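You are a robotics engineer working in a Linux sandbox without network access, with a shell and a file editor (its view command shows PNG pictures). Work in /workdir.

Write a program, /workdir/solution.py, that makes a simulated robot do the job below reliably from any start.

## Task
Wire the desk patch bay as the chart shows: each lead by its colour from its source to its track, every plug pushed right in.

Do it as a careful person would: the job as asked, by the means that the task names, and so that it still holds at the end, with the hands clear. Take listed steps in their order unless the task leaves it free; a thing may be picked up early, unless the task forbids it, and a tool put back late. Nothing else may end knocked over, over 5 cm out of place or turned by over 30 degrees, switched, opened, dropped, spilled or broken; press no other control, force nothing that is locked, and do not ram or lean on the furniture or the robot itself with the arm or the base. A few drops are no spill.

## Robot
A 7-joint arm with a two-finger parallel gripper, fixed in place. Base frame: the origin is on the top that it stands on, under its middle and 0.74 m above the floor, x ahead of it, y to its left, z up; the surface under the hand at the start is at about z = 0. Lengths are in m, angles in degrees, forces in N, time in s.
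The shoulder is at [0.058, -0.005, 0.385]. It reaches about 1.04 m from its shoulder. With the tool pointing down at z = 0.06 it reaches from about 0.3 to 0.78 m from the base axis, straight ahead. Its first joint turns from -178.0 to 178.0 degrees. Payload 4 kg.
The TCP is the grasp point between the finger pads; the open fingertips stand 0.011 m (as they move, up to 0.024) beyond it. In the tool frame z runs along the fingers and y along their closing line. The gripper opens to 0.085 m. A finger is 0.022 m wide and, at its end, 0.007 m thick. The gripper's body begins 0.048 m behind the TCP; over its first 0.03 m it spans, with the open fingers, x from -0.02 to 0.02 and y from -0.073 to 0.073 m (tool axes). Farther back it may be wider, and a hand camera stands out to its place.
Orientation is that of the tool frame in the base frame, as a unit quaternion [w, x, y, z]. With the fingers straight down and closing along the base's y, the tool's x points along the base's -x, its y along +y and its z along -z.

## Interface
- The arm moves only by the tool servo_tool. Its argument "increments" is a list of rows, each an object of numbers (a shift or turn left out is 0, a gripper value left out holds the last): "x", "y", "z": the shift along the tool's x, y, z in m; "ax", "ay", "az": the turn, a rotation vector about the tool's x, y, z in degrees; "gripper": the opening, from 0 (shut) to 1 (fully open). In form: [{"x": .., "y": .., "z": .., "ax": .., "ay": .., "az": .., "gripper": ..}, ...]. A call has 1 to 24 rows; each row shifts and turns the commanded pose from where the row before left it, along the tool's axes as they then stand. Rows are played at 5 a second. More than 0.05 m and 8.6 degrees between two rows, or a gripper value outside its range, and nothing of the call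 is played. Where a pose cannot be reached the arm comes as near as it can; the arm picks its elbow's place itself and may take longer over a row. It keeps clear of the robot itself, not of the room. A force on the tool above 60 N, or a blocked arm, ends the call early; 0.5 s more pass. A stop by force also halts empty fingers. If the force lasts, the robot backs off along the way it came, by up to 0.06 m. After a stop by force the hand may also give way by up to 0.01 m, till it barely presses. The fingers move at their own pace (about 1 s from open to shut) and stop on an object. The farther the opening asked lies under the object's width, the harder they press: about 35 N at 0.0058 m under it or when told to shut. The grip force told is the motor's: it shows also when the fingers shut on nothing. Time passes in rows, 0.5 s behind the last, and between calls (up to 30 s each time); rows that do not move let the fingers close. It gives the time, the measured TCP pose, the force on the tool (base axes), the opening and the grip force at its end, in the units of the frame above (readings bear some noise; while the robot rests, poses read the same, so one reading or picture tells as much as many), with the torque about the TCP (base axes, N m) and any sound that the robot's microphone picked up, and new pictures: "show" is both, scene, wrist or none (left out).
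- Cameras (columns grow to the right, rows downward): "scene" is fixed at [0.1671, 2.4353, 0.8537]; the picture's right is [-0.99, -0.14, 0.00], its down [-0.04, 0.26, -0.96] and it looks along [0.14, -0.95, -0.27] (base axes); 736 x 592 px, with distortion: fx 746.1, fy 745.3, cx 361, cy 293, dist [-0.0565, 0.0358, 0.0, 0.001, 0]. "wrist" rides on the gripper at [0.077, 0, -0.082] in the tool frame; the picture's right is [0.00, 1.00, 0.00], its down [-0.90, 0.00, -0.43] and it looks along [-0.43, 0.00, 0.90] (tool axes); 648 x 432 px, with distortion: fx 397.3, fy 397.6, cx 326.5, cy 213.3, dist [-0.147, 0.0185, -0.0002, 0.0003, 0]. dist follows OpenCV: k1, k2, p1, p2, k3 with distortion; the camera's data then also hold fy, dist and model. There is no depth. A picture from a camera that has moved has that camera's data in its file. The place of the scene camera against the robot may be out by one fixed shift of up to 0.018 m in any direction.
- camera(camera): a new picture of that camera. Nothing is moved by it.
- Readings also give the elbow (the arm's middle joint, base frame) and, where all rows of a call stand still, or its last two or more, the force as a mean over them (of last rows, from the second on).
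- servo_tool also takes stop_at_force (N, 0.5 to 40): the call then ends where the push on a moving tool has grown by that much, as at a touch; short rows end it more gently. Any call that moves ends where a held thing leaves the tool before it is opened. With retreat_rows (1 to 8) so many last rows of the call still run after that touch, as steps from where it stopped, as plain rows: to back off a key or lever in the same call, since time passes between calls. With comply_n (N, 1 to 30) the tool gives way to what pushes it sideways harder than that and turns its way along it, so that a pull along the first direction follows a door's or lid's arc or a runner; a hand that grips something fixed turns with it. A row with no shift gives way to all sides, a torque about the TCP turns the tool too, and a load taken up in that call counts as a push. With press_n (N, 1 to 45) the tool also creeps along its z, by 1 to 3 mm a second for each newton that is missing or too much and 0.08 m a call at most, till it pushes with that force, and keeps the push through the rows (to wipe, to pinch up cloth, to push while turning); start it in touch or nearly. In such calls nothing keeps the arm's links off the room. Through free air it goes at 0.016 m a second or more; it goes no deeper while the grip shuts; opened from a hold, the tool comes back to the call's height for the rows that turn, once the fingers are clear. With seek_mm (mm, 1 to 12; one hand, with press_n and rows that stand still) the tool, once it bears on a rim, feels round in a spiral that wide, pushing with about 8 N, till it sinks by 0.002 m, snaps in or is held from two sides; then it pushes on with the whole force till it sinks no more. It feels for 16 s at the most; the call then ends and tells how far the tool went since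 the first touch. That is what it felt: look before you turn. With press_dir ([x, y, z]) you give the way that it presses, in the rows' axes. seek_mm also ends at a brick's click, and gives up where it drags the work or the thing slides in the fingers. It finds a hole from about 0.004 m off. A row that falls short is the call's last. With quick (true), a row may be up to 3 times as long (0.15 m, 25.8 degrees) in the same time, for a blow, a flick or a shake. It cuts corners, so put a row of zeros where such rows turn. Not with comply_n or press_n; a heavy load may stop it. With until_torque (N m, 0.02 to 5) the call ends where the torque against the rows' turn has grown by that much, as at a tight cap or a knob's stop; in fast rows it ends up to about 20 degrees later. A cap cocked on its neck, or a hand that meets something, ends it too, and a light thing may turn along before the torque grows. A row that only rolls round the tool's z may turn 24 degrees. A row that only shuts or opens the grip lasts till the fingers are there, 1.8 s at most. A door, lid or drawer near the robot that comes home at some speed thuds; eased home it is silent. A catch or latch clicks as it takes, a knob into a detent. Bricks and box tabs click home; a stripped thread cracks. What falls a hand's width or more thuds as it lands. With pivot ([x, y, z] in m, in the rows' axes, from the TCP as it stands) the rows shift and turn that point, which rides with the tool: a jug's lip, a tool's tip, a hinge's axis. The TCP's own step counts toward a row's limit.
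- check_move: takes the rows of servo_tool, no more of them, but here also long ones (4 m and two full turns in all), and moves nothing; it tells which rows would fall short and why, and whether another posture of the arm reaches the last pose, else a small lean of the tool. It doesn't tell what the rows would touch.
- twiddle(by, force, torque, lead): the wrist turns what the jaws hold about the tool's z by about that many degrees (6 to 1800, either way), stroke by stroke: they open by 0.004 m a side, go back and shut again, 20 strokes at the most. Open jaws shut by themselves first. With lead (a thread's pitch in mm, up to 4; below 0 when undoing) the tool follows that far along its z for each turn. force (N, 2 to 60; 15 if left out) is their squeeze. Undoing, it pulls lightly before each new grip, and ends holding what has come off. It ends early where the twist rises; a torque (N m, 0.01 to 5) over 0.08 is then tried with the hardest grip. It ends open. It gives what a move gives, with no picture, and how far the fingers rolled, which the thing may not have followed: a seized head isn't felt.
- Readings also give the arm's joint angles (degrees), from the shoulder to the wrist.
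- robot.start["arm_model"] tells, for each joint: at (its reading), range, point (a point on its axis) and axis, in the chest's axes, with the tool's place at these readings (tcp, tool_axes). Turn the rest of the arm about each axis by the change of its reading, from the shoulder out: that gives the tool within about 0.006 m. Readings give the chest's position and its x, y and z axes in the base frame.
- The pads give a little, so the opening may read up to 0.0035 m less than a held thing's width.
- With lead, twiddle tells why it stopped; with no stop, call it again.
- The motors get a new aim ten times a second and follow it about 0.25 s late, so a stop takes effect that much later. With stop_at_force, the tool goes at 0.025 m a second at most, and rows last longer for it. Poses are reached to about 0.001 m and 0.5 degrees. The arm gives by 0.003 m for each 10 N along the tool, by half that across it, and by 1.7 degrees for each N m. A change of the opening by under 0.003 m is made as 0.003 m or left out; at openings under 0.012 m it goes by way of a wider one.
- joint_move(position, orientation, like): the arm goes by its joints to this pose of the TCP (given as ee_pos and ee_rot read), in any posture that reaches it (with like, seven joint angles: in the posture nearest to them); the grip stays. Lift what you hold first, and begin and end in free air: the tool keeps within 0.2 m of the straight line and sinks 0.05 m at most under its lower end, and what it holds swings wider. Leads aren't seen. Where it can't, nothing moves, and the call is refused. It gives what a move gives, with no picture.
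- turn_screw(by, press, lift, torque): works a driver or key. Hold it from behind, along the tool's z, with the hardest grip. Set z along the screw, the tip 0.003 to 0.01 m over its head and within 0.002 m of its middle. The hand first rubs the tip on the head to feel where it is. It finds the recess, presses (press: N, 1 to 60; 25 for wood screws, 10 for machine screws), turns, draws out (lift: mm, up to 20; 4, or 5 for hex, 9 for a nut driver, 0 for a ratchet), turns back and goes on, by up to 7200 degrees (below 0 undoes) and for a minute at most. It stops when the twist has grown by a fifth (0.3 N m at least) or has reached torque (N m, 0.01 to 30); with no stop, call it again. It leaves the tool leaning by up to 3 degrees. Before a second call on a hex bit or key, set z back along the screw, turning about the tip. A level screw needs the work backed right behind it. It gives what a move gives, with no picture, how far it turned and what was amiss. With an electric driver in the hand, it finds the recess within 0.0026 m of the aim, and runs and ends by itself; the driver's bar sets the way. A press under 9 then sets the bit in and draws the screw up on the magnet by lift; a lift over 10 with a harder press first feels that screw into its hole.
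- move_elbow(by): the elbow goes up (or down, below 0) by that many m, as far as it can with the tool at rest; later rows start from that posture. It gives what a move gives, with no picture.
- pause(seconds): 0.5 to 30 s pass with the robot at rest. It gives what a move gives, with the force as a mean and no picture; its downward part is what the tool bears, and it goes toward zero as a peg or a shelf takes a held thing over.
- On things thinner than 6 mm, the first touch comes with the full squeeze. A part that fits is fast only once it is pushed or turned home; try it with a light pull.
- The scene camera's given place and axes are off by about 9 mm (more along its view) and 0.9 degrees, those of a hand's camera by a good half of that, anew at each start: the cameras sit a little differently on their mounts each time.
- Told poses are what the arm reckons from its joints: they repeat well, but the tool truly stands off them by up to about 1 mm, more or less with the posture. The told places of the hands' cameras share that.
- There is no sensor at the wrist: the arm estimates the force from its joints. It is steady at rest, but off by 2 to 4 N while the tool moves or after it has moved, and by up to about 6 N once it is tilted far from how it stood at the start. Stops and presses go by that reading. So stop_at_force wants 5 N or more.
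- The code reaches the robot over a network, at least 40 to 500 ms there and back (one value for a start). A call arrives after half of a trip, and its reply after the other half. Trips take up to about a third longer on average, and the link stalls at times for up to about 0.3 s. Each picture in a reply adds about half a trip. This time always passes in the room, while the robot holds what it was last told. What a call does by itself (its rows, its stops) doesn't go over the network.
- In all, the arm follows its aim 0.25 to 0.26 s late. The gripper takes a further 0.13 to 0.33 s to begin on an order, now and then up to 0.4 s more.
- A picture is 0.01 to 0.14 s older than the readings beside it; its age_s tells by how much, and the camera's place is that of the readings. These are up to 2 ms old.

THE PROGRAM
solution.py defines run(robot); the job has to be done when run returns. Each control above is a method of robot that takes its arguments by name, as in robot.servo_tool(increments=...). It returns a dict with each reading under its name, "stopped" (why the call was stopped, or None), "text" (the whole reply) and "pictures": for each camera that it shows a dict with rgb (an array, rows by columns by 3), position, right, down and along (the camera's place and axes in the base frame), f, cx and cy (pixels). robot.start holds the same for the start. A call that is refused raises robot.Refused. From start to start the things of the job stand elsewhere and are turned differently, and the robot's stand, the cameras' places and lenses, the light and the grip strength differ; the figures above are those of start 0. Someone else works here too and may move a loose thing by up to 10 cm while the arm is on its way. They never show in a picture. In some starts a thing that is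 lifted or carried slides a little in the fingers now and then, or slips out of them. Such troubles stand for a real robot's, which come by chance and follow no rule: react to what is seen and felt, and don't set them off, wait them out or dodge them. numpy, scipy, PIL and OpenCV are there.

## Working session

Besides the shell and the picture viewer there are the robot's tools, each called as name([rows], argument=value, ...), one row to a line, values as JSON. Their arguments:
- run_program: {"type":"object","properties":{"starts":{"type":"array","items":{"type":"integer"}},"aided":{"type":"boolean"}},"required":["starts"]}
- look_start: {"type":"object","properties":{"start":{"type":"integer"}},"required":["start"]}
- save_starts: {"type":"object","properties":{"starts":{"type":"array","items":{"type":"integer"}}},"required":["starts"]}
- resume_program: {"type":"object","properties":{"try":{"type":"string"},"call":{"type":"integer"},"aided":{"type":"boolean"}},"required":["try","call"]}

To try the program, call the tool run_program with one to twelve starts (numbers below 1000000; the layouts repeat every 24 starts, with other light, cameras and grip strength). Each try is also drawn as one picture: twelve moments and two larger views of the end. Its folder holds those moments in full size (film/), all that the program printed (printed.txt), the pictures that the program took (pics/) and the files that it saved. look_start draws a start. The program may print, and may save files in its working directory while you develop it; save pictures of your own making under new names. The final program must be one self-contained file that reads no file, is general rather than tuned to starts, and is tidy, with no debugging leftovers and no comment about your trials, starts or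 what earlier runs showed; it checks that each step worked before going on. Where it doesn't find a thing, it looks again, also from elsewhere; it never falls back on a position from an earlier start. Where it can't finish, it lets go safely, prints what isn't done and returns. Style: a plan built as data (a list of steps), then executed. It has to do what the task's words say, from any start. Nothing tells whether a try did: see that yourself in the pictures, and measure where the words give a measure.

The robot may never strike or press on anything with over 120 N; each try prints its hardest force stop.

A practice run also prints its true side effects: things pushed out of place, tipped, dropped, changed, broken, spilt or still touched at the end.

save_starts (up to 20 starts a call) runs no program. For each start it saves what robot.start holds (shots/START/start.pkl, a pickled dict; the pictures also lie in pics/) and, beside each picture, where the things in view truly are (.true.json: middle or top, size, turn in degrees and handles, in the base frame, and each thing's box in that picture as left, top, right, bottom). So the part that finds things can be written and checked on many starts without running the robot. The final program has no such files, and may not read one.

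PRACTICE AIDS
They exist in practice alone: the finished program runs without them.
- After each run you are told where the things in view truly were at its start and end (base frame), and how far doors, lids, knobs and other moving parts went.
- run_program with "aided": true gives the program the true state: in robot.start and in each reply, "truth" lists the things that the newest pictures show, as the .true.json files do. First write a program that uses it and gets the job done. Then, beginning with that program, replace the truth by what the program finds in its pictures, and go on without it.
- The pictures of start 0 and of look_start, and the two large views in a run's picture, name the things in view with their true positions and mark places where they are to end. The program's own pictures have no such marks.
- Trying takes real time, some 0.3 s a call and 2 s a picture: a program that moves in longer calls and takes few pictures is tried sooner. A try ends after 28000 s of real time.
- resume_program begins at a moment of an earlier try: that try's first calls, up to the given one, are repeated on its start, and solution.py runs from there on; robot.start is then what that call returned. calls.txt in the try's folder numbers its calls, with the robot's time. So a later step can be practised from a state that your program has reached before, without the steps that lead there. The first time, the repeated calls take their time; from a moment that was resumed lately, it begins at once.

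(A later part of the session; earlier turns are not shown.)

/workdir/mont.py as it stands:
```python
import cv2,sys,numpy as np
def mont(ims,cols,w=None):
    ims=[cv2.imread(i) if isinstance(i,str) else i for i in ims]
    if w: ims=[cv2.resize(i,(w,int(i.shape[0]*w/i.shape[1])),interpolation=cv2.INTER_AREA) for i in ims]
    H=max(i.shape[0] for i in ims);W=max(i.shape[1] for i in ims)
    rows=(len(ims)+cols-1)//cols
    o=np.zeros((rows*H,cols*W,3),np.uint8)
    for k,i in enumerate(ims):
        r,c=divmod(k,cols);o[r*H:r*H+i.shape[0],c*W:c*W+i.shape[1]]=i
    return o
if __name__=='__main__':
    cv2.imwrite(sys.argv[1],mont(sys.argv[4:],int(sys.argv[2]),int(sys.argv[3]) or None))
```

```bash
cd /workdir; for s in 60 61 63; do echo == $s; grep -c dodged runs/057_start$s/log.txt; grep -E "STOP.*(block|limit)|body|REFUSED|travel failed|joint_move|fell short|!|> (first|second|fetch|straighten|insert)|Trace|Error" runs/057_start$s/log.txt | cut -c1-170; done; grep dodged runs/057_start6*/log.txt | awk '{print $5,$7,$8,$9,$10,$11}' | tr '\n' ';' | cut -c1-2500
```

```text
== 60
23
   3.7 #2 joint_move [82.7, 38.6, -43.7, 92.2, 29.1, 61.4, 45.6]
   8.1 #5 joint_move [39.0, 16.9, -55.0, 99.5, 17.3, 62.2, 18.9]
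  13.0 #8 joint_move [18.1, -9.0, -28.9, 95.9, -7.1, 73.2, 8.6]
  14.4 #9 joint_move [33.6, -8.3, -16.7, 96.2, -4.0, 73.0, 5.1]
  15.8 #10 joint_move [46.8, -8.2, -6.1, 96.4, -1.6, 72.9, 2.4]
  17.3 #11 joint_move [61.6, -8.6, 5.9, 96.8, 1.2, 72.8, -0.7]
  18.7 #12 joint_move [74.8, -9.3, 16.4, 97.0, 3.8, 72.9, -3.6]
  20.0 #14 joint_move [82.0, -9.8, 22.0, 97.1, 5.4, 73.1, -5.3]
  21.7 #15 joint_move [103.0, -12.5, 37.1, 97.5, 11.3, 73.9, -11.6]
  27.6 #18 joint_move [63.4, 35.1, 13.5, 52.2, -7.1, 96.3, 7.4]
  29.4 #19 joint_move [53.5, 35.6, -8.8, 51.5, 5.3, 96.3, -0.2]
  36.1 #23 joint_move [76.4, 36.7, -8.0, 78.0, 57.3, 82.3, -80.7]
  73.0 #47 joint_move [35.3, 49.8, -10.4, 76.9, -8.6, 71.2, -39.0]
  92.3 #59 joint_move [53.2, 33.0, -51.7, 68.3, 16.6, 100.6, 123.9]
  94.6 #60 joint_move [67.3, 27.0, -22.8, 68.6, 3.8, 99.0, 136.0]
 111.2 #67 > first_end green 
 124.7 #78 > fetch green 
 170.4 #109 joint_move [84.3, 77.1, 8.6, 36.1, 23.0, 56.6, 102.6]
 172.1 #110 joint_move [80.2, 77.5, -6.9, 35.7, 40.0, 59.3, 97.3]
 173.8 #111 joint_move [76.2, 79.2, -23.7, 35.0, 57.5, 63.7, 93.0]
 213.2 #133 joint_move [37.4, 22.6, -46.2, 113.7, 12.7, 41.9, 31.2]
 227.6 #144 joint_move [26.5, 77.5, -52.8, 107.3, 11.9, 20.7, 93.7]
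 229.5 #145 joint_move [29.6, 73.7, -46.7, 107.4, -8.4, 20.6, 112.1]
 231.5 #146 joint_move [34.6, 69.0, -38.0, 107.7, -33.0, 23.8, 134.0]
 233.6 #147 joint_move [44.7, 63.1, -22.1, 107.9, -57.8, 34.6, 154.4]
 237.4 #150 joint_move [51.8, 38.9, -28.5, 108.0, -20.2, 34.0, 98.2]
 242.0 #152 joint_move [70.8, 26.8, -35.2, 83.0, 15.6, 74.9, 12.6]
 259.5 #158 > insert [0, 4] [-0.702  0.713  0.   ] 
 306.8 #196 > second_end green 
 348.9 #216 > insert [1, 2] [-1.     0.008  0.   ] 
 413.9 #262 > first_end orange 
 447.3 #283 travel failed Pose([0.05  0.332 0.375] z[-0.3  -0.19 -0.94])
 453.6 #284 joint_move [40.5, 64.2, -31.6, 92.2, -15.6, 38.6, 116.6]
 455.9 #285 joint_move [54.9, 59.0, -7.0, 92.8, -45.2, 47.9, 139.4]
 459.7 #287 joint_move [63.0, 29.5, -11.0, 88.8, -15.1, 59.4, 95.5]
 467.1 #290 joint_move True [60. 21.  0. 79.  0. 25. 11.] [ 67.4  20.9  10.8  79.6 -10.7  25.1  19.2]
 470.0 #292 joint_move True [ 60.  21.  -0.  79.  -0. -25.  11.] [ 54.4  21.6  -8.6  78.9  -3.7 -25.6  17.8]
 480.5 #296 joint_move [53.0, 19.7, -42.8, 85.9, -124.6, -66.8, -35.8]
 483.5 #297 joint_move True [  53.   19.  -53.   88. -165.  -80.  -54.] [  53.7   18.6  -52.4   88.7 -165.1  -80.   -53.8]
 484.9 #298 joint_move [47.5, 22.6, -64.1, 88.5, -159.5, -81.7, -59.4]
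 496.1 #305 joint_move [21.2, 32.9, -75.2, 115.5, -162.7, -53.9, -47.7]
 513.5 #316 > insert [1, 5] [-0.815  0.58   0.   ] 
 573.9 #359 joint_move [45.2, 37.0, -38.3, 77.0, -164.2, -100.8, 80.1]
 576.7 #360 joint_move True [  85.   20.    0.   80. -167. -100.   84.] [  59.1   24.9  -40.6   79.1 -156.1 -104.9   69.6]
 583.2 #363 joint_move True [ 85.  20.   0.  80.  -8. -89.  97.] [ 81.   20.   -6.   80.3  -5.9 -89.9  98.3]
 586.8 #365 joint_move [57.7, 19.4, -15.2, 83.4, 36.3, -85.5, 103.9]
 595.2 #368 joint_move True [ 18.  13.   0.  96. 152. -78. 110.] [ 35.8  13.4  22.7  96.2 147.3 -81.5 114.3]
 608.8 #375 joint_move True [ 60.  19.  -0.  99.   0. -25. 139.] [ 64.   19.3   5.3  99.6   2.6 -25.3 134.7]
 612.4 #377 joint_move True [ 60.  19.   0.  99.   0.  25. 139.] [ 55.8  19.3  -5.3  99.6   4.   24.5 135.6]
 616.6 #379 joint_move [60.7, 20.1, -30.8, 98.3, 24.2, 59.6, 150.7]
 618.6 #380 joint_move [43.7, 27.7, -58.2, 98.0, 38.5, 66.1, 137.9]
 621.6 #381 joint_move True [ 66.  19. -55.  99.  44.  92. 166.] [ 60.6  23.  -64.7  99.   47.1  95.5 162.3]
 638.1 #390 joint_move [60.5, 16.4, -19.0, 102.1, 20.8, 63.4, -118.9]
 644.7 #396 > second_end orange 
 689.4 #418 joint_move [94.4, 43.9, 0.8, 123.5, 71.1, 42.4, 19.0]
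 691.0 #419 joint_move [81.7, 45.6, -16.8, 123.6, 77.9, 53.7, 13.8]
 692.6 #420 > insert [0, 3] [ 1.    -0.008  0.   ] 
== 61
29
   2.8 #2 joint_move [92.0, 27.1, -20.2, 86.5, 9.8, 68.1, 66.0]
   4.7 #3 joint_move [77.0, 33.0, -46.3, 85.8, 24.4, 71.9, 53.6]
   8.6 #6 joint_move [46.4, 10.8, -38.9, 95.0, 8.3, 67.3, 29.5]
  10.3 #7 joint_move [32.1, 15.0, -58.9, 94.8, 15.5, 68.2, 22.7]
  15.2 #10 joint_move [13.8, -9.1, -30.6, 95.8, -7.4, 73.3, 8.8]
  16.6 #11 joint_move [28.4, -8.4, -19.3, 96.1, -4.4, 73.0, 5.4]
  18.1 #12 joint_move [42.5, -8.2, -7.9, 96.4, -1.8, 72.8, 2.4]
  19.4 #13 joint_move [53.3, -8.3, 0.9, 96.6, 0.1, 72.8, 0.3]
  21.0 #14 joint_move [71.5, -9.2, 15.5, 97.0, 3.7, 72.9, -3.6]
  22.3 #16 joint_move [83.6, -10.2, 24.9, 97.3, 6.4, 73.1, -6.5]
  24.1 #17 joint_move [104.7, -13.1, 39.7, 97.5, 12.6, 74.2, -13.2]
  30.9 #20 joint_move [54.4, 37.3, -8.0, 48.3, 5.2, 97.7, -0.2]
  37.9 #24 joint_move [75.6, 38.7, -12.4, 73.8, 60.1, 87.2, -80.9]
  72.5 #46 joint_move [34.7, 50.4, -12.0, 72.8, -6.4, 74.4, -41.3]
  91.6 #58 joint_move [44.7, 29.1, -51.2, 70.8, 9.1, 96.6, 101.9]
  93.6 #59 joint_move [58.6, 23.1, -24.3, 71.6, -2.1, 95.9, 113.1]
 109.3 #65 > first_end green 
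 122.0 #74 > fetch green 
 150.9 #92 joint_move [109.3, 51.4, 37.5, 91.5, 0.3, 9.4, -14.2]
 152.2 #93 joint_move [108.1, 50.8, 35.2, 91.4, 10.8, 9.6, -23.7]
 153.5 #94 joint_move [106.4, 50.0, 32.2, 91.4, 23.4, 10.2, -35.0]
 154.9 #95 joint_move [104.9, 49.4, 29.3, 91.3, 33.3, 11.0, -43.7]
 156.4 #96 joint_move [101.1, 48.2, 22.8, 91.1, 50.5, 13.8, -58.3]
 178.9 #110 travel failed Pose([0.041 0.607 0.381] z[ 0.47  0.59 -0.65])
 178.9 #110 travel failed Pose([0.071 0.567 0.381] z[ 0.47  0.59 -0.65])
 182.8 #111 joint_move [63.1, 40.0, 11.0, 40.3, -7.4, 94.9, 31.6]
 184.5 #112 joint_move [55.9, 40.6, -10.0, 40.0, 6.9, 94.7, 25.4]
 186.5 #113 joint_move True [ 60.  20.   0.  80. -12.  95.  34.] [ 47.8  21.1 -18.2  79.6  -6.9  94.   27.8]
 191.9 #115 joint_move True [60. 20.  0. 80.  0. 25. 83.] [ 46.5  21.4 -20.4  79.6  20.9  26.1  67.8]
 194.8 #117 joint_move True [ 60.  20.   0.  80.  -0. -25.  83.] [ 67.7  19.9  11.1  80.7   3.5 -25.9  76. ]
 198.8 #119 joint_move [64.7, 26.2, -9.4, 70.3, -38.7, -46.8, 96.1]
 205.6 #122 joint_move True [  90.   43.  -13.   41. -171.  -97.  133.] [  79.8   49.   -51.3   39.8 -142.9 -101.8  121.2]
 209.7 #125 joint_move [84.2, 36.0, -45.6, 88.1, -107.2, -69.1, 79.0]
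 251.7 #150 joint_move [54.1, 67.6, -37.9, 110.2, 1.4, -26.3, 50.6]
 253.9 #151 joint_move [62.5, 62.5, -24.6, 110.5, 19.7, -28.5, 24.1]
 275.3 #159 > insert [0, 4] [-0.494  0.869  0.   ] 
 326.8 #200 > second_end green 
 366.1 #219 > insert [1, 2] [-1.     0.007  0.   ] 
 419.8 #259 joint_move [64.4, 47.4, -35.5, 57.8, 36.4, 99.6, -45.5]
 432.5 #263 joint_move [70.1, 34.1, -53.5, 102.8, 55.9, 84.5, -78.4]
 435.6 #266 > first_end orange 
 438.2 #267 joint_move [91.8, 41.3, -27.6, 57.3, 31.2, 96.0, -36.9]
 480.1 #290 joint_move True [60. 24.  0. 73.  0. 25. 17.] [ 69.9  24.2  16.   73.6 -17.5  26.   29.5]
 483.6 #292 joint_move True [ 60.  24.  -0.  73.  -0. -25.  17.] [ 51.4  24.5 -13.6  73.   -4.2 -25.   26.9]
 495.6 #296 joint_move True [  65.   24.  -41.   73. -165.  -88.  -52.] [  60.5   26.1  -49.4   73.3 -160.2  -89.2  -55.5]
 495.6 #296 travel failed Pose([0.051 0.334 0.375] z[-0.34 -0.08 -0.94])
 495.6 #296 travel failed Pose([0.051 0.334 0.375] z[-0.34 -0.08 -0.94])
 495.6 #296 travel failed Pose([0.069 0.341 0.372] z[-0.58  0.37 -0.72])
 495.6 #296 travel failed Pose([0.069 0.341 0.372] z[-0.58  0.37 -0.72])
 515.8 #300 joint_move True [  60.   20.   -0.   81.   -0.  -25. -109.] [ 47.5  21.  -18.2  80.6  -6.  -25.7 -95.9]
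 518.8 #302 joint_move True [  60.   20.    0.   81.    0.   25. -109.] [  64.4   19.5    6.3   81.3   -5.3   24.9 -104.8]
 520.0 #303 joint_move [59.0, 19.7, -1.4, 81.1, 1.8, 24.8, -110.3]
 521.5 #304 joint_move [48.8, 20.6, -16.4, 80.7, 16.4, 25.6, -121.5]
 525.9 #306 joint_move [58.8, 17.7, -19.6, 84.6, 8.4, 51.5, -142.1]
 527.5 #307 joint_move [45.6, 20.8, -39.5, 84.1, 19.6, 53.2, -150.5]
 529.7 #308 joint_move True [  86.   13.    0.   88.   -0.   78. -162.] [  56.7   17.3  -40.    87.7   11.5   79.  -173.5]
 531.4 #309 joint_move True [  71.   15.  -20.   88.    6.   79. -168.] [  57.3   18.3  -39.8   87.5   11.7   79.7 -173.9]
 533.2 #310 joint_move True [  86.   13.    0.   88.   -0.   78. -162.] [  56.5   17.4  -39.8   87.6   11.1   79.  -172.7]
 533.2 #310 travel failed Pose([0.084 0.354 0.368] z[-0.78  0.23 -0.58])
 535.5 #311 joint_move True [  71.   15.  -20.   88.    6.   79. -167.] [  58.2   18.6  -39.4   87.2   12.4   80.  -174.2]
 537.3 #312 joint_move True [  86.   13.    0.   88.   -0.   78. -162.] [  56.9   17.2  -39.6   87.7   11.2   78.9 -173. ]
 538.8 #313 joint_move True [  71.   15.  -20.   88.    6.   79. -167.] [  57.4   18.   -39.3   87.7   11.5   79.4 -173.3]
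 540.6 #314 joint_move True [  86.   13.    0.   88.   -0.   78. -162.] [  57.2   17.3  -39.3   87.6   11.3   79.  -173. ]
 540.6 #314 travel failed Pose([0.084 0.354 0.368] z[-0.78  0.23 -0.58])
 545.7 #316 joint_move True [  57.   17.    0.   88.    0.   25. -110.] [  33.2   20.5  -34.    86.9   30.1   27.6 -133.8]
 549.6 #318 joint_move True [  57.   17.   -0.   88.   -0.  -25. -110.] [  70.3   17.6   18.1   88.     7.4  -25.5 -123. ]
 551.2 #319 joint_move [59.3, 17.5, 2.8, 87.6, 1.2, -25.3, -112.3]
 553.0 #320 joint_move [45.3, 18.6, -16.4, 87.0, -6.1, -25.5, -98.9]
 561.0 #324 joint_move [54.2, 19.8, -42.4, 88.4, -119.1, -68.7, -67.5]
 564.0 #325 joint_move True [  55.   19.  -53.   88. -165.  -80.  -47.] [  51.3   21.3  -60.5   88.3 -161.3  -81.5  -50.9]
 578.5 #333 joint_move [16.4, 38.0, -79.7, 117.5, -164.5, -59.5, -38.0]
 597.8 #346 > insert [1, 5] [-0.903  0.429  0.   ] 
 655.2 #386 joint_move False [  85.   20.    0.   80. -169. -110.   92.] [  52.8   29.1  -54.1   78.6 -157.1 -116.6   70. ]
 662.6 #389 joint_move True [ 85.  20.   0.  80.  -8. -95. 101.] [ 82.4  19.8  -3.5  80.6  -6.6 -95.1 101.9]
 664.0 #390 joint_move [75.9, 20.5, -13.0, 80.3, -3.5, -95.3, 104.8]
 673.0 #394 joint_move True [ 17.  13.   0.  95. 153. -79. 111.] [ 45.5  14.1  37.2  96.3 145.7 -84.5 118.4]
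 685.3 #401 joint_move [46.4, 16.7, 4.7, 92.9, 48.5, -45.3, 135.5]
 687.1 #402 joint_move [31.2, 17.7, -15.7, 92.3, 48.7, -40.7, 141.3]
 689.1 #403 joint_move True [ 56.  17.  -0.  95.   0. -25. 141.] [ 48.1  18.  -10.9  94.5  -4.8 -25.3 149.3]
 691.9 #405 joint_move True [ 56.  17.   0.  95.   0.  25. 141.] [ 59.9  17.2   5.   94.7  -4.2  25.2 144.9]
 693.1 #406 joint_move [54.1, 17.5, -2.8, 94.4, 2.5, 25.4, 139.3]
 694.6 #407 joint_move [42.6, 18.6, -18.2, 94.0, 15.6, 26.1, 128.4]
 699.3 #409 joint_move [39.5, 29.4, -64.1, 96.4, 40.4, 67.9, 136.9]
 702.1 #410 joint_move True [ 66.  19. -55.  99.  44.  93. 165.] [ 59.3  25.  -68.7  99.2  47.9  98.2 160.1]
 723.3 #421 joint_move [52.9, 22.9, -18.0, 86.8, 13.7, 76.2, -133.7]
 727.6 #425 > second_end orange 
 770.5 #446 joint_move [84.5, 32.0, 7.3, 131.4, 48.5, 16.7, 64.2]
 772.2 #447 joint_move [69.9, 33.0, -12.6, 130.8, 65.6, 26.1, 47.1]
 774.7 #448 > insert [0, 3] [0.986 0.167 0.   ] 
 785.0 #456 ! insert the plug can't be made out between the fingers
 788.2 #458 joint_move [76.6, 45.6, -13.1, 129.3, 94.6, 45.1, 13.0]
 822.8 #480 > second_end orange 
 901.5 #517 joint_move True [ 60.  20.   0.  80. -18. 111.  85.] [ 47.6  21.2 -18.5  79.5 -13.9 109.4  78.9]
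 905.5 #519 joint_move True [60. 20.  0. 80.  0. 25. 51.] [57.7 19.9 -3.5 80.   3.4 24.9 48.6]
 907.7 #520 joint_move True [ 60.  20.   0.  80.   0. -25.  51.] [ 60.1  19.7   0.2  80.2  -0.4 -24.9  51. ]
 916.0 #524 joint_move True [ 35.  13.   0.  91. 165. -86.  17.] [ 42.6  12.8  10.1  91.9 163.5 -86.8  19.2]
 917.2 #525 joint_move [39.6, 13.0, 5.9, 91.6, 164.4, -86.7, 18.1]
 918.4 #526 joint_move [29.4, 13.4, -7.1, 91.2, 166.9, -85.8, 15.1]
 918.4 #527 check: would fall short: row 14, 15, 16, 17, 18, 19 (row 14: the arm would meet the robot's body; short by 0.008 m an
 918.4 #528 check: would fall short: row 14, 15, 16, 17, 18, 19 (row 14: the arm would meet the robot's body; short by 0.008 m an
 918.4 #529 check: would fall short: row 14, 15, 16, 17, 18, 19 (row 14: the arm would meet the robot's body; short by 0.008 m an
 920.2 #530 joint_move True [ 32.  13.  -4.  91. 166. -86.  16.] [ 29.4  13.4  -7.   91.3 166.9 -85.8  15.1]
 921.2 #531 joint_move True [ 35.  13.   0.  91. 165. -86.  17.] [ 29.2  13.7  -7.   91.2 166.4 -86.   15.5]
 921.2 #532 check: would fall short: row 14, 15, 16, 17, 18, 19 (row 14: the arm would meet the robot's body; short by 0.006 m an
 921.2 #533 check: would fall short: row 14, 15, 16, 17, 18, 19 (row 14: the arm would meet the robot's body; short by 0.007 m an
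 921.2 #534 check: would fall short: row 14, 15, 16, 17, 18, 19 (row 14: the arm would meet the robot's body; short by 0.007 m an
 921.2 #534 travel failed Pose([0.216 0.204 0.109] z[-0.29  0.1  -0.95])
 921.2 #534 travel failed Pose([0.231 0.181 0.095] z[-0.4   0.39 -0.83])
 921.2 #534 travel failed Pose([0.231 0.181 0.095] z[-0.4   0.39 -0.83])
 921.2 #534 travel failed Pose([0.231 0.181 0.095] z[-0.4   0.39 -0.83])
 921.2 #535 check: would fall short: row 14, 15, 16, 17, 18, 19 (row 14: the arm would meet the robot's body; short by 0.026 m an
 921.2 #536 check: would fall short: row 14, 15, 16, 17, 18, 19 (row 14: the arm would meet the robot's body; short by 0.026 m an
 921.2 #537 check: would fall short: row 14, 15, 16, 17, 18, 19 (row 14: the arm would meet the robot's body; short by 0.026 m an
 931.3 #538 joint_move True [ 32.  13.  -3.  91. 166. -86.  16.] [ 29.1  13.4  -7.   91.5 166.4 -85.6  15.6]
 932.5 #539 joint_move True [ 35.  13.   0.  91. 165. -86.  17.] [ 29.4  13.5  -7.1  91.5 166.7 -85.7  15.5]
 932.5 #540 check: would fall short: row 14, 15, 16, 17, 18, 19 (row 14: the arm would meet the robot's body; short by 0.027 m an
 932.5 #541 check: would fall short: row 14, 15, 16, 17, 18, 19 (row 14: the arm would meet the robot's body; short by 0.026 m an
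 932.5 #542 check: would fall short: row 14, 15, 16, 17, 18, 19 (row 14: the arm would meet the robot's body; short by 0.027 m an
 934.2 #543 joint_move True [ 32.  13.  -4.  91. 166. -86.  16.] [ 29.4  13.6  -7.1  91.3 166.8 -85.8  15.5]
 935.2 #544 joint_move True [ 35.  13.   0.  91. 165. -86.  17.] [ 29.4  13.6  -7.1  91.2 166.8 -85.9  15.5]
 935.2 #545 check: would fall short: row 14, 15, 16, 17, 18, 19 (row 14: the arm would meet the robot's body; short by 0.025 m an
 935.2 #546 check: would fall short: row 14, 15, 16, 17, 18, 19 (row 14: the arm would meet the robot's body; short by 0.026 m an
 935.2 #547 check: would fall short: row 14, 15, 16, 17, 18, 19 (row 14: the arm would meet the robot's body; short by 0.026 m an
 935.2 #547 travel failed Pose([0.216 0.204 0.109] z[-0.29  0.1  -0.95])
 935.2 #547 > straighten orange Plug([0.209  0.2336 0.027 ] [-0.67 -0.52 -0.52] 0.57) [V84, V85, V86] 
 948.4 #548 joint_move True [ 20.  13.  -4.  95. 160. -87.  34.] [ 19.1  13.2  -5.1  95.3 159.7 -87.1  34.1]
 949.6 #549 joint_move True [ 11.  13.  -0.  99. 152. -89.  53.] [  9.3  13.2  -2.7  98.9 152.8 -88.7  52.3]
 990.6 #576 joint_move True [  60.   20.    0.   80.  154. -115.   56.] [  57.5   19.9   -3.5   80.   155.  -114.3   54.9]
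 999.5 #580 joint_move True [ 60.  20.   0.  80.   0. -25. 100.] [ 58.4  19.9  -2.1  80.3  -0.5 -25.3 101.1]
1002.5 #582 joint_move True [ 60.  20.   0.  80.   0.  25. 100.] [59.5 20.  -0.7 80.1  0.3 24.6 99.4]
1008.6 #584 joint_move True [ 47.  13.   0.  97. -19.  95. 144.] [ 38.9  13.9 -10.   97.1 -17.8  93.7 141.6]
1022.9 #592 ! take the fingers shut to 19.2 mm
== 63
27
   3.4 #2 joint_move [85.5, 35.2, -48.6, 79.2, 26.5, 77.1, 45.4]
   8.3 #5 joint_move [40.3, 16.3, -58.0, 91.4, 16.5, 71.0, 18.0]
  13.9 #8 joint_move [18.5, -9.1, -30.1, 95.8, -7.5, 73.4, 8.3]
  15.5 #9 joint_move [31.7, -8.4, -19.9, 96.1, -4.8, 73.1, 5.2]
  17.1 #10 joint_move [44.8, -8.2, -9.4, 96.3, -2.4, 72.9, 2.5]
  18.7 #11 joint_move [63.3, -8.6, 5.6, 96.8, 1.0, 72.8, -1.3]
  20.3 #12 joint_move [74.0, -9.1, 14.2, 97.0, 3.1, 72.9, -3.6]
  22.0 #14 joint_move [85.3, -10.0, 23.0, 97.2, 5.6, 73.1, -6.3]
  23.9 #15 joint_move [104.9, -12.6, 36.9, 97.6, 11.2, 73.9, -12.3]
  30.1 #18 joint_move [85.9, 29.0, 11.2, 65.0, 8.5, 83.9, 0.0]
  32.2 #19 joint_move [72.0, 30.0, -14.4, 64.2, 21.4, 86.3, -8.9]
  72.4 #42 joint_move [-3.3, 68.7, -37.9, 83.7, -14.5, 60.2, 90.0]
  74.7 #43 joint_move [12.1, 61.6, -8.6, 84.5, -41.4, 70.0, 110.3]
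  81.7 #47 joint_move [60.4, 43.3, -10.8, 105.1, 23.6, 39.6, 119.0]
  87.5 #50 joint_move [69.7, 39.4, -27.2, 111.9, 65.7, 53.6, 108.0]
 117.2 #62 > first_end green 
 130.2 #71 > fetch green 
 185.9 #104 joint_move [72.2, 74.5, 4.3, 42.7, 11.7, 35.5, 149.7]
 187.8 #105 joint_move [67.5, 75.2, -10.7, 42.2, 32.0, 37.8, 140.6]
 189.8 #106 joint_move [63.2, 76.9, -25.6, 42.1, 51.2, 41.6, 133.1]
 204.8 #113 joint_move [85.0, 40.2, -39.5, 69.4, 51.9, 91.3, 64.3]
 221.4 #121 joint_move [86.0, 42.8, -25.0, 117.5, 66.8, 51.8, 26.7]
 232.3 #128 joint_move [77.2, 38.9, -17.9, 91.4, 11.4, 51.4, 81.4]
 241.6 #132 joint_move [42.2, 20.1, -44.3, 117.0, 10.6, 36.4, 105.8]
 243.6 #133 joint_move [29.6, 28.8, -65.4, 116.5, 30.7, 40.9, 86.3]
 264.8 #146 joint_move [26.3, 84.3, -51.8, 105.2, -34.1, 11.1, 134.5]
 266.8 #147 joint_move [28.5, 81.5, -47.6, 105.3, -51.6, 14.4, 150.1]
 268.6 #148 joint_move [33.5, 76.5, -38.9, 105.4, -69.1, 22.7, 163.5]
 274.5 #152 joint_move [78.2, 30.5, -5.8, 88.2, -11.7, 54.1, 64.2]
 276.7 #153 joint_move [62.3, 34.5, -31.7, 87.1, 6.5, 53.9, 49.8]
 296.7 #159 > insert [0, 4] [-0.823  0.569  0.   ] 
 342.3 #190 joint_move [25.8, 39.9, -8.4, 74.2, -19.4, 80.2, -57.7]
 354.5 #199 > second_end green 
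 361.0 #203 joint_move [92.8, 59.1, -17.0, 45.0, 22.0, 97.8, -57.3]
 380.7 #207 joint_move [80.6, 36.7, -24.4, 86.6, 22.5, 71.3, -94.9]
 387.5 #210 joint_move True [ 60.  21.   0.  85.   0.  25. -77.] [ 48.8  21.9 -16.2  84.6  16.1  25.6 -89.7]
 390.8 #212 joint_move True [ 60.  21.  -0.  85.   0. -25. -77.] [ 69.1  20.9  13.1  85.2   5.6 -24.7 -87.1]
 396.7 #215 joint_move [56.0, 15.6, -0.5, 98.8, 92.0, -55.4, -73.6]
 398.5 #216 joint_move [40.3, 17.0, -21.1, 98.3, 96.0, -49.3, -74.1]
 400.6 #217 joint_move True [ 56.  13.  -0. 106. 133. -72. -66.] [ 40.5  13.7 -18.2 106.1 136.5 -68.8 -69.6]
 430.7 #232 > insert [1, 2] [-0.997  0.081  0.   ] 
 506.4 #278 > first_end orange 
 521.3 #285 joint_move [95.7, 42.3, -8.2, 82.7, 42.5, 56.3, -79.8]
 540.4 #297 travel failed Pose([0.043 0.329 0.373] z[-0.37 -0.08 -0.93])
 540.4 #297 travel failed Pose([0.06 0.34 0.37] z[-0.63  0.33 -0.7 ])
 540.4 #297 travel failed Pose([0.06 0.34 0.37] z[-0.63  0.33 -0.7 ])
 540.4 #297 travel failed Pose([0.069 0.389 0.37 ] z[-0.56  0.44 -0.7 ])
 558.6 #302 joint_move [85.9, 37.1, 14.4, 45.6, -9.9, 94.0, 33.1]
 560.6 #303 joint_move [77.4, 37.5, -7.1, 44.9, 3.6, 93.8, 26.3]
 564.4 #305 joint_move True [ 88.  30.   9.  57.  -6.  91. -35.] [ 85.3  29.8   4.1  57.8  -3.5  89.7 -37.3]
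 566.0 #306 joint_move [78.8, 30.3, -8.9, 57.4, 3.3, 89.7, -41.7]
 569.8 #308 joint_move [71.5, 29.2, -26.4, 62.0, 12.0, 89.8, -80.7]
 573.0 #310 joint_move [70.4, 26.4, -29.9, 67.2, 12.3, 88.6, -114.9]
 574.7 #311 joint_move True [  90.   20.    0.   73.   -0.   86. -138.] [  75.1   22.2  -23.3   72.5    8.5   87.1 -145. ]
 576.1 #312 joint_move [69.2, 23.7, -33.5, 72.3, 12.8, 87.6, -148.6]
 595.2 #320 > insert [1, 5] [-0.909  0.417  0.   ] 
 663.7 #366 > second_end orange 
 666.6 #367 joint_move [76.0, 53.1, -14.1, 41.1, 25.1, 103.4, -35.8]
 713.9 #388 > insert [0, 3] [ 0.967 -0.253  0.   ] 
 767.0 #420 joint_move [92.9, 51.8, -13.1, 96.3, 57.0, 79.1, 25.0]
10 28 [ 0.001 -0. 0.;10 18 [ 0. 0.001 -0.;-10 6 [-0. -0. 0.001] [0.2643;6 15 [0. 0. 0.] [0.2643;-18 8 [ 0.001 -0. -0.001];-7 7 [0. 0. 0.] [0.3801;-8 10 [-0. -0. -0.] [0.3682;40 14 [-0.001 -0. 0. ];-23 26 [ 0. 0. -0.001];10 19 [-0. 0.001 0. ];61 21 [ 0. -0. 0.];4 19 [0. 0. 0.] [0.0605;9 19 [ 0. 0. -0.];45 7 [ 0. 0. -0.];-2 7 [0. 0. 0.] [0.135;13 18 [ 0. -0. -0.001];20 27 [ 0. 0. -0.];43 38 [-0. -0.001 -0. ];56 26 [0. 0. 0.] [0.2148;-2 8 [ 0. -0. -0.];7 28 [ 0.001 -0. -0.;1 7 [ 0.001 0.001 -0.;-12 13 [ 0. -0. -0.];7 28 [ 0. -0. -0.];8 18 [ 0. 0. -0.];-12 6 [ 0. -0. 0.];6 17 [0. 0. 0.] [0.2756;-10 8 [-0. -0. 0.] [0.3549;-10 10 [ 0. -0. -0.];-7 11 [0. 0. 0.] [0.3824;37 13 [-0. -0.001 0. ];-27 -16 [ 0. 0. -0.];-11 10 [-0. -0.001 -0. ];-7 7 [-0. -0. -0.] [0.4373;23 28 [0. 0. 0.] [0.0115;54 23 [-0. 0. -0.] [0.0503;11 29 [-0. 0. -0.] [0.2338;20 30 [-0.001 0. 0. ];45 22 [-0. -0. -0.] [0.0088;-1 8 [-0. -0. -0.001] [0.4103;8 18 [ 0. -0. -0.];-5 8 [ 0. 0.001 -0.001];13 18 [ 0. -0. 0.001];52 44 [ 0.001 -0. -0.001];3 7 [ 0.001 0. -0.;-6 7 [ 0. -0. -0.];-1 8 [ 0. -0. -0.001];15 32 [-0. 0. -0.001] [0.1663;-2 9 [0. 0. 0.] [0.2722;-5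 8 [0. 0. 0.] [0.2098;-5 10 [ 0. -0. 0.];-2 3 [ 0. 0.001 -0.;16 31 [0.001 0.001 0. ];11 19 [ 0.001 -0. 0.;-11 5 [ 0. -0. 0.];5 15 [-0.001 -0.001 0. ];-9 10 [0.001 0. 0. ];64 9 [0. 0.001 0. ];1 9 [-0. -0. 0.] [0.2584;3 18 [-0. -0. -0.] [0.2259;-10 27 [-0. 0. -0.] [0.3832;19 28 [-0. 0. -0.] [0.0719;12 18 [ 0. -0.001 -0.001];33 13 [ 0. -0. 0.001];13 30 [ 0. 0.001 -0.;57 41 [-0. -0. 0.] [0.0662;-9 20 [-0. 0. -0.] [0.0661;-14 7 [-0. -0. -0.] [0.4129;12 17 [ 0. 0. -0.];9 16 [ 0. -0. -0.];-2 8 [ 0. 0. -0.];-2 7 [0. 0. 0.001] [0.0998;-14 8 [-0. 0. 0.] [0.1539;-1 7 [ 0. -0. 0.];3 17 [ 0. -0. -0.001];12 18 [ 0. 0. -0.];12 18 [-0. 0. 0.] [0.0583;8 15 [ 0. 0. -0.];-10 12 [ 0. 0. -0.];
```

```bash
cd /workdir && awk '/> second_end orange/{f=1} f' runs/057_start61/log.txt | cut -c1-200 | head -90; cat sv.py
```

```text
 727.6 #425 > second_end orange 
 731.6 #428 view 66 [0.04 0.42 0.32]
 731.6 #428 plugs orange ['Plug([0.1422 0.2034 0.0086] [-0.99  0.09 -0.11] 0.78)']
 735.0 #431 view 67 [0.17 0.29 0.36]
 735.0 #431 plugs orange ['Plug([0.1385 0.2093 0.0179] [-0.98  0.   -0.17] 0.88)']
 735.0 #431 found orange (0.170 -0.170 0.018 h270) r208 D283
 735.0 #431 to second [(14.1, 50, 105, 0.15), (14.5, 50, 100, 0.15), (15.1, 50, 75, 0.18), (16.1, 55, 95, 0.15), (16.5, 45, 100, 0.15)] 2.4s
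 735.0 #431 > take orange Grip( a50 c1.5 Plug([0.1385 0.2093 0.0179] [-0.98  0.   -0.17] 0.88) s0) [V66, V67] [Pose([0.158 0.218 0.077] z[-0.51 -0.26 -0.82]), Pose([0.149 0.216 0.105] z[-0.51 -0.26 -0
 757.2 #437 view 68 [0.13 0.27 0.19]
 757.2 #437 checked Plug([0.1379 0.2092 0.0173] [-0.95 -0.05 -0.31] 0.90) 
 759.6 #439 view 69 [0.1  0.26 0.14]
 759.6 #439 checked Plug([0.1384 0.2085 0.0142] [-0.97 -0.01 -0.24] 0.93) 
 765.4 #444 view 70 [0.13 0.25 0.17]
 765.4 #444 in hand Plug([-0.0016 -0.0009  0.0211] [0.76 0.01 0.65] 3.74) 0.0132 
 770.5 #446 joint_move [84.5, 32.0, 7.3, 131.4, 48.5, 16.7, 64.2]
 772.2 #447 joint_move [69.9, 33.0, -12.6, 130.8, 65.6, 26.1, 47.1]
 772.2 #447 dodged -5 -> 8 [0. 0. 0.] [0.2098 0.3197 0.1451]
 774.7 #448 > insert [0, 3] [0.986 0.167 0.   ] 
 775.5 #449 view 71 [0.16 0.34 0.11]
 775.5 #449 in hand Plug([-0.0051 -0.0012  0.0216] [0.4  0.01 0.92] 3.00) 0.0128 
 778.6 #451 view 72 [0.17 0.34 0.16]
 778.6 #451 in hand Plug([-0.004  -0.0014  0.0197] [0.7  0.03 0.71] 2.58) 0.0128 
 781.4 #453 view 73 [0.16 0.34 0.12]
 781.4 #453 in hand Plug([ 0.0013 -0.0008  0.0248] [0.74 0.02 0.67] 2.86) 0.0128 
 783.6 #455 view 74 [0.16 0.34 0.12]
 783.6 #455 in hand Plug([-0.0049 -0.0011  0.0213] [0.44 0.02 0.9 ] 3.08) 0.0128 
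 785.0 #456 ! insert the plug can't be made out between the fingers
 785.0 #456 > put_down 
 788.2 #458 joint_move [76.6, 45.6, -13.1, 129.3, 94.6, 45.1, 13.0]
 788.2 #458 dodged -5 -> 10 [ 0. -0.  0.] [0.2631 0.3523 0.1242]
 807.9 #470 view 75 [0.21 0.41 0.45]
 811.8 #473 view 76 [0.04 0.51 0.34]
 818.7 #477 view 77 [0.27 0.57 0.41]
 822.8 #480 view 78 [0.46 0.38 0.4 ]
 822.8 #480 > second_end orange 
 827.5 #483 view 79 [0.32 0.24 0.31]
 827.5 #483 plugs orange ['Plug([0.2018 0.2336 0.0068] [-0.41 -0.68  0.61] 0.73)', 'Plug([0.1363 0.3281 0.0118] [ 0.53 -0.24  0.81] 0.52)', 'Plug([0.1487 0.3271 0.0121] [ 0.51 -0.26  0.82] 0.52)']
 831.6 #486 view 80 [0.39 0.42 0.24]
 831.6 #486 plugs orange ['Plug([0.2268 0.2336 0.0735] [-0.68 -0.51 -0.53] 0.74)', 'Plug([0.2201 0.3049 0.0122] [ 0.34 -0.2   0.92] 0.52)']
 835.1 #489 view 81 [0.44 0.28 0.25]
 835.1 #489 plugs orange ['Plug([0.2224 0.3039 0.0128] [ 0.32 -0.21  0.92] 0.51)']
 849.5 #496 view 82 [0.21 0.1  0.2 ]
 849.5 #496 plugs orange ['Plug([0.2181 0.5138 0.0109] [-0.02 -0.9   0.44] 0.51)', 'Plug([0.2115 0.5535 0.0065] [ 0.16 -0.99 -0.  ] 0.42)']
 867.6 #505 view 83 [0.3  0.13 0.41]
 867.6 #505 plugs orange ['Plug([0.2057 0.2396 0.0088] [-0.59 -0.77  0.25] 0.75)', 'Plug([0.2431 0.3382 0.0484] [-0.19  0.47 -0.86] 0.51)']
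 870.9 #508 view 84 [0.29 0.19 0.36]
 870.9 #508 plugs orange ['Plug([0.2055 0.2361 0.0076] [-0.75 -0.66 -0.06] 0.76)', 'Plug([0.2438 0.3223 0.0497] [ 0.2  -0.36  0.91] 0.51)']
 875.2 #511 view 85 [0.27 0.36 0.3 ]
 875.2 #511 plugs orange ['Plug([0.2084 0.2354 0.0178] [-0.62 -0.68  0.38] 0.55)', 'Plug([0.2273 0.2263 0.0968] [-0.57 -0.32 -0.75] 0.48)']
 880.9 #515 view 86 [0.42 0.35 0.27]
 880.9 #515 plugs orange ['Plug([0.209  0.2336 0.027 ] [-0.67 -0.52 -0.52] 0.57)', 'Plug([0.1136 0.2923 0.19  ] [-0.24  0.97 -0.05] 0.50)']
 880.9 #515 found orange (0.146 -0.100 0.027 h308) r134 D280
 880.9 #515 to second [(16.7, 50, 100, 0.15), (19.4, 60, 85, 0.15), (19.5, 60, 65, 0.15), (19.7, 60, 75, 0.15), (22.8, 50, 70, 0.15)] 5.6s
 880.9 #515 > take orange Grip( a50 c4.6 Plug([0.209  0.2336 0.027 ] [-0.67 -0.52 -0.52] 0.57) s0) [V84, V85, V86] [Pose([0.224 0.232 0.088] z[-0.29  0.1  -0.95]), Pose([0.214 0.23  0.105] z[-0.29  0.
 901.5 #517 joint_move True [ 60.  20.   0.  80. -18. 111.  85.] [ 47.6  21.2 -18.5  79.5 -13.9 109.4  78.9]
 905.5 #519 joint_move True [60. 20.  0. 80.  0. 25. 51.] [57.7 19.9 -3.5 80.   3.4 24.9 48.6]
 907.7 #520 joint_move True [ 60.  20.   0.  80.   0. -25.  51.] [ 60.1  19.7   0.2  80.2  -0.4 -24.9  51. ]
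 916.0 #524 joint_move True [ 35.  13.   0.  91. 165. -86.  17.] [ 42.6  12.8  10.1  91.9 163.5 -86.8  19.2]
 917.2 #525 joint_move [39.6, 13.0, 5.9, 91.6, 164.4, -86.7, 18.1]
 918.4 #526 joint_move [29.4, 13.4, -7.1, 91.2, 166.9, -85.8, 15.1]
 918.4 #526 dodged -2 -> 3 [ 0.     0.001 -0.   ] [0.2978 0.261  0.421 ]
 918.4 #527 check: would fall short: row 14, 15, 16, 17, 18, 19 (row 14: the arm would meet the robot's body; short by 0.008 m an
 918.4 #528 check: would fall short: row 14, 15, 16, 17, 18, 19 (row 14: the arm would meet the robot's body; short by 0.008 m an
 918.4 #529 check: would fall short: row 14, 15, 16, 17, 18, 19 (row 14: the arm would meet the robot's body; short by 0.008 m an
 920.2 #530 joint_move True [ 32.  13.  -4.  91. 166. -86.  16.] [ 29.4  13.4  -7.   91.3 166.9 -85.8  15.1]
 921.2 #531 joint_move True [ 35.  13.   0.  91. 165. -86.  17.] [ 29.2  13.7  -7.   91.2 166.4 -86.   15.5]
 921.2 #532 check: would fall short: row 14, 15, 16, 17, 18, 19 (row 14: the arm would meet the robot's body; short by 0.006 m an
 921.2 #533 check: would fall short: row 14, 15, 16, 17, 18, 19 (row 14: the arm would meet the robot's body; short by 0.007 m an
 921.2 #534 check: would fall short: row 14, 15, 16, 17, 18, 19 (row 14: the arm would meet the robot's body; short by 0.007 m an
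 921.2 #534 travel failed Pose([0.216 0.204 0.109] z[-0.29  0.1  -0.95])
 921.2 #534 > take orange Grip( a60 c6.8 Plug([0.209  0.2336 0.027 ] [-0.67 -0.52 -0.52] 0.57) s0) [V84, V85, V86] [Pose([0.225 0.226 0.084] z[-0.4   0.39 -0.83]), Pose([0.191 0.287 0.145] z[-0.4   0.
 921.2 #534 travel failed Pose([0.231 0.181 0.095] z[-0.4   0.39 -0.83])
 921.2 #534 > take orange Grip( a60 c6.8 Plug([0.209  0.2336 0.027 ] [-0.67 -0.52 -0.52] 0.57) s0) [V84, V85, V86] [Pose([0.225 0.226 0.084] z[-0.4   0.39 -0.83]), Pose([0.19  0.285 0.145] z[-0.4   0.
 921.2 #534 travel failed Pose([0.231 0.181 0.095] z[-0.4   0.39 -0.83])
 921.2 #534 > take orange Grip( a60 c6.8 Plug([0.209  0.2336 0.027 ] [-0.67 -0.52 -0.52] 0.57) s0) [V84, V85, V86] [Pose([0.225 0.226 0.084] z[-0.4   0.39 -0.83]), Pose([0.191 0.286 0.145] z[-0.4   0.
 921.2 #534 travel failed Pose([0.231 0.181 0.095] z[-0.4   0.39 -0.83])
 921.2 #534 > take orange Grip( a50 c4.6 Plug([0.209  0.2336 0.027 ] [-0.67 -0.52 -0.52] 0.57) s0) [V84, V85, V86] [Pose([0.224 0.232 0.088] z[-0.29  0.1  -0.95]), Pose([0.214 0.23  0.105] z[-0.29  0.
 921.2 #535 check: would fall short: row 14, 15, 16, 17, 18, 19 (row 14: the arm would meet the robot's body; short by 0.026 m an
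 921.2 #536 check: would fall short: row 14, 15, 16, 17, 18, 19 (row 14: the arm would meet the robot's body; short by 0.026 m an
 921.2 #537 check: would fall short: row 14, 15, 16, 17, 18, 19 (row 14: the arm would meet the robot's body; short by 0.026 m an
 931.3 #538 joint_move True [ 32.  13.  -3.  91. 166. -86.  16.] [ 29.1  13.4  -7.   91.5 166.4 -85.6  15.6]
 932.5 #539 joint_move True [ 35.  13.   0.  91. 165. -86.  17.] [ 29.4  13.5  -7.1  91.5 166.7 -85.7  15.5]
 932.5 #540 check: would fall short: row 14, 15, 16, 17, 18, 19 (row 14: the arm would meet the robot's body; short by 0.027 m an
 932.5 #541 check: would fall short: row 14, 15, 16, 17, 18, 19 (row 14: the arm would meet the robot's body; short by 0.026 m an
 932.5 #542 check: would fall short: row 14, 15, 16, 17, 18, 19 (row 14: the arm would meet the robot's body; short by 0.027 m an
 934.2 #543 joint_move True [ 32.  13.  -4.  91. 166. -86.  16.] [ 29.4  13.6  -7.1  91.3 166.8 -85.8  15.5]
 935.2 #544 joint_move True [ 35.  13.   0.  91. 165. -86.  17.] [ 29.4  13.6  -7.1  91.2 166.8 -85.9  15.5]
 935.2 #545 check: would fall short: row 14, 15, 16, 17, 18, 19 (row 14: the arm would meet the robot's body; short by 0.025 m an
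 935.2 #546 check: would fall short: row 14, 15, 16, 17, 18, 19 (row 14: the arm would meet the robot's body; short by 0.026 m an
 935.2 #547 check: would fall short: row 14, 15, 16, 17, 18, 19 (row 14: the arm would meet the robot's body; short by 0.026 m an
# sv.py start cols scale views... : montage of the views of the last run of a start
import sys,pickle,cv2,glob,numpy as np
from mont import mont
def views(s,pre=__import__('os').environ.get('RUN','')):
    d=sorted(glob.glob(f'/workdir/runs/{pre}*_start{s}/'))[-1];return d,pickle.load(open(d+'views.pkl','rb'))
def img(V,k,scale,tag=''):
    im=cv2.imdecode(np.frombuffer(V[k]['png'],np.uint8),1)[...,::-1].copy()
    im=cv2.resize(im,None,fx=scale,fy=scale,interpolation=cv2.INTER_AREA);cv2.putText(im,'%s%d'%(tag,k),(3,14),0,.5,(0,255,255),1);return im
if __name__=='__main__':
    cols,scale=int(sys.argv[1]),float(sys.argv[2]);ims=[]
    for a in sys.argv[3:]:
        s,ks=a.split(':');d,V=views(s)
        for k in ks.split(','):
            r=[int(x) for x in k.split('-')]
            ims+=[img(V,i,scale,s+':') for i in range(r[0],r[-1]+1)]
    cv2.imwrite('v/a.png',mont(ims,cols))
```

```bash
cd /workdir && RUN=057 python3 sv.py 3 1.0 61:69-74; grep -n "def in_hand" -A62 src/e_sight.py; ls t7*.py; cat t79.py 2>/dev/null | head -50
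```

```text
301:def in_hand(view, held, doubt):
302-    """The plug between the pads, in the tool's frame; doubt tells how far it may be from held."""
303-    frame = np.array([held.way, np.cross(held.way, [0.0, 1.0, 0.0]), [0.0, 1.0, 0.0]])
304-    usual = np.array([0.0015, 0.0006, 0.0006, 0.035, 0.015]) * doubt
305-
306-    def plugs(v):
307-        ways = unit(held.way + v[:, 3:] @ frame[1:])
308-        return held.at(PINCHED) + v[:, :3] @ frame - PINCHED * ways, ways
309-
310-    def scores(v):
311-        middles, ways = plugs(v)
312-        match = sum(edge_match(view, view.tool.out(middles), ways @ view.tool.R.T))
313-        return match - np.log1p((v / usual) ** 2).sum(1) / (10 * np.sqrt(doubt))
314-
315-    groups = np.array([[(along, across, 0.0, angle, 0.0) for along in np.arange(-0.02, 0.02, 0.0004)]
316-                       for across in np.arange(-0.008, 0.0081, 0.002) for angle in np.arange(-0.4, 0.41, 0.04)])
317-    random = np.random.default_rng(0)
318-    for spread in 0.8 ** np.arange(13):
319-        values = scores(groups.reshape(-1, 5)).reshape(len(groups), -1)
320-        kept = np.argsort(-values.max(1))[:int(120 * spread)]
321-        best = groups[kept, values[kept].argmax(1)]
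322-        steps = random.normal(0, spread, (len(best), 24, 5)) * [0.0003, 0.001, 0.0005, 0.02, 0.01]
323-        groups = best[:, None] + steps * (np.arange(24) > 0)[:, None]
324-    return Plug(*(part[0] for part in plugs(best)), values.max())
t7.py
t70.py
t71.py
t72.py
t73.py
t74.py
t75.py
t76.py
t77.py
t78.py
t79.py
# dry run of aim/enter/insert/push_home against a stub arm
from dev import *
d=lastof(48,'049');arm,V,room,sight,pl,S=state(d,268)
job=Job.__new__(Job);job.arm,job.room,job.sight,job.planner,job.bay=arm,room,sight,pl,pl.bay;job.views=[];job.proud={}
g=Grip(Plug(UP,heading(0.)),UP,35,.0059);g.held=Plug([-0.0005,0,0.0216],[0.58,0.01,0.81]);job.holding=('yellow',g)
ks=iter([56,57,58,59])
def look():
    v=V[next(ks)];arm.pose=v.tool;job.views.append(v);return v
job.look=look;arm.move=lambda path,**k:print('move',path[-1].p)
print(job.aim((0,0),unit([-0.004,-1,0])),g.held.middle,g.held.way)
arm.force=np.zeros(3);print(job.enter.__doc__)
```

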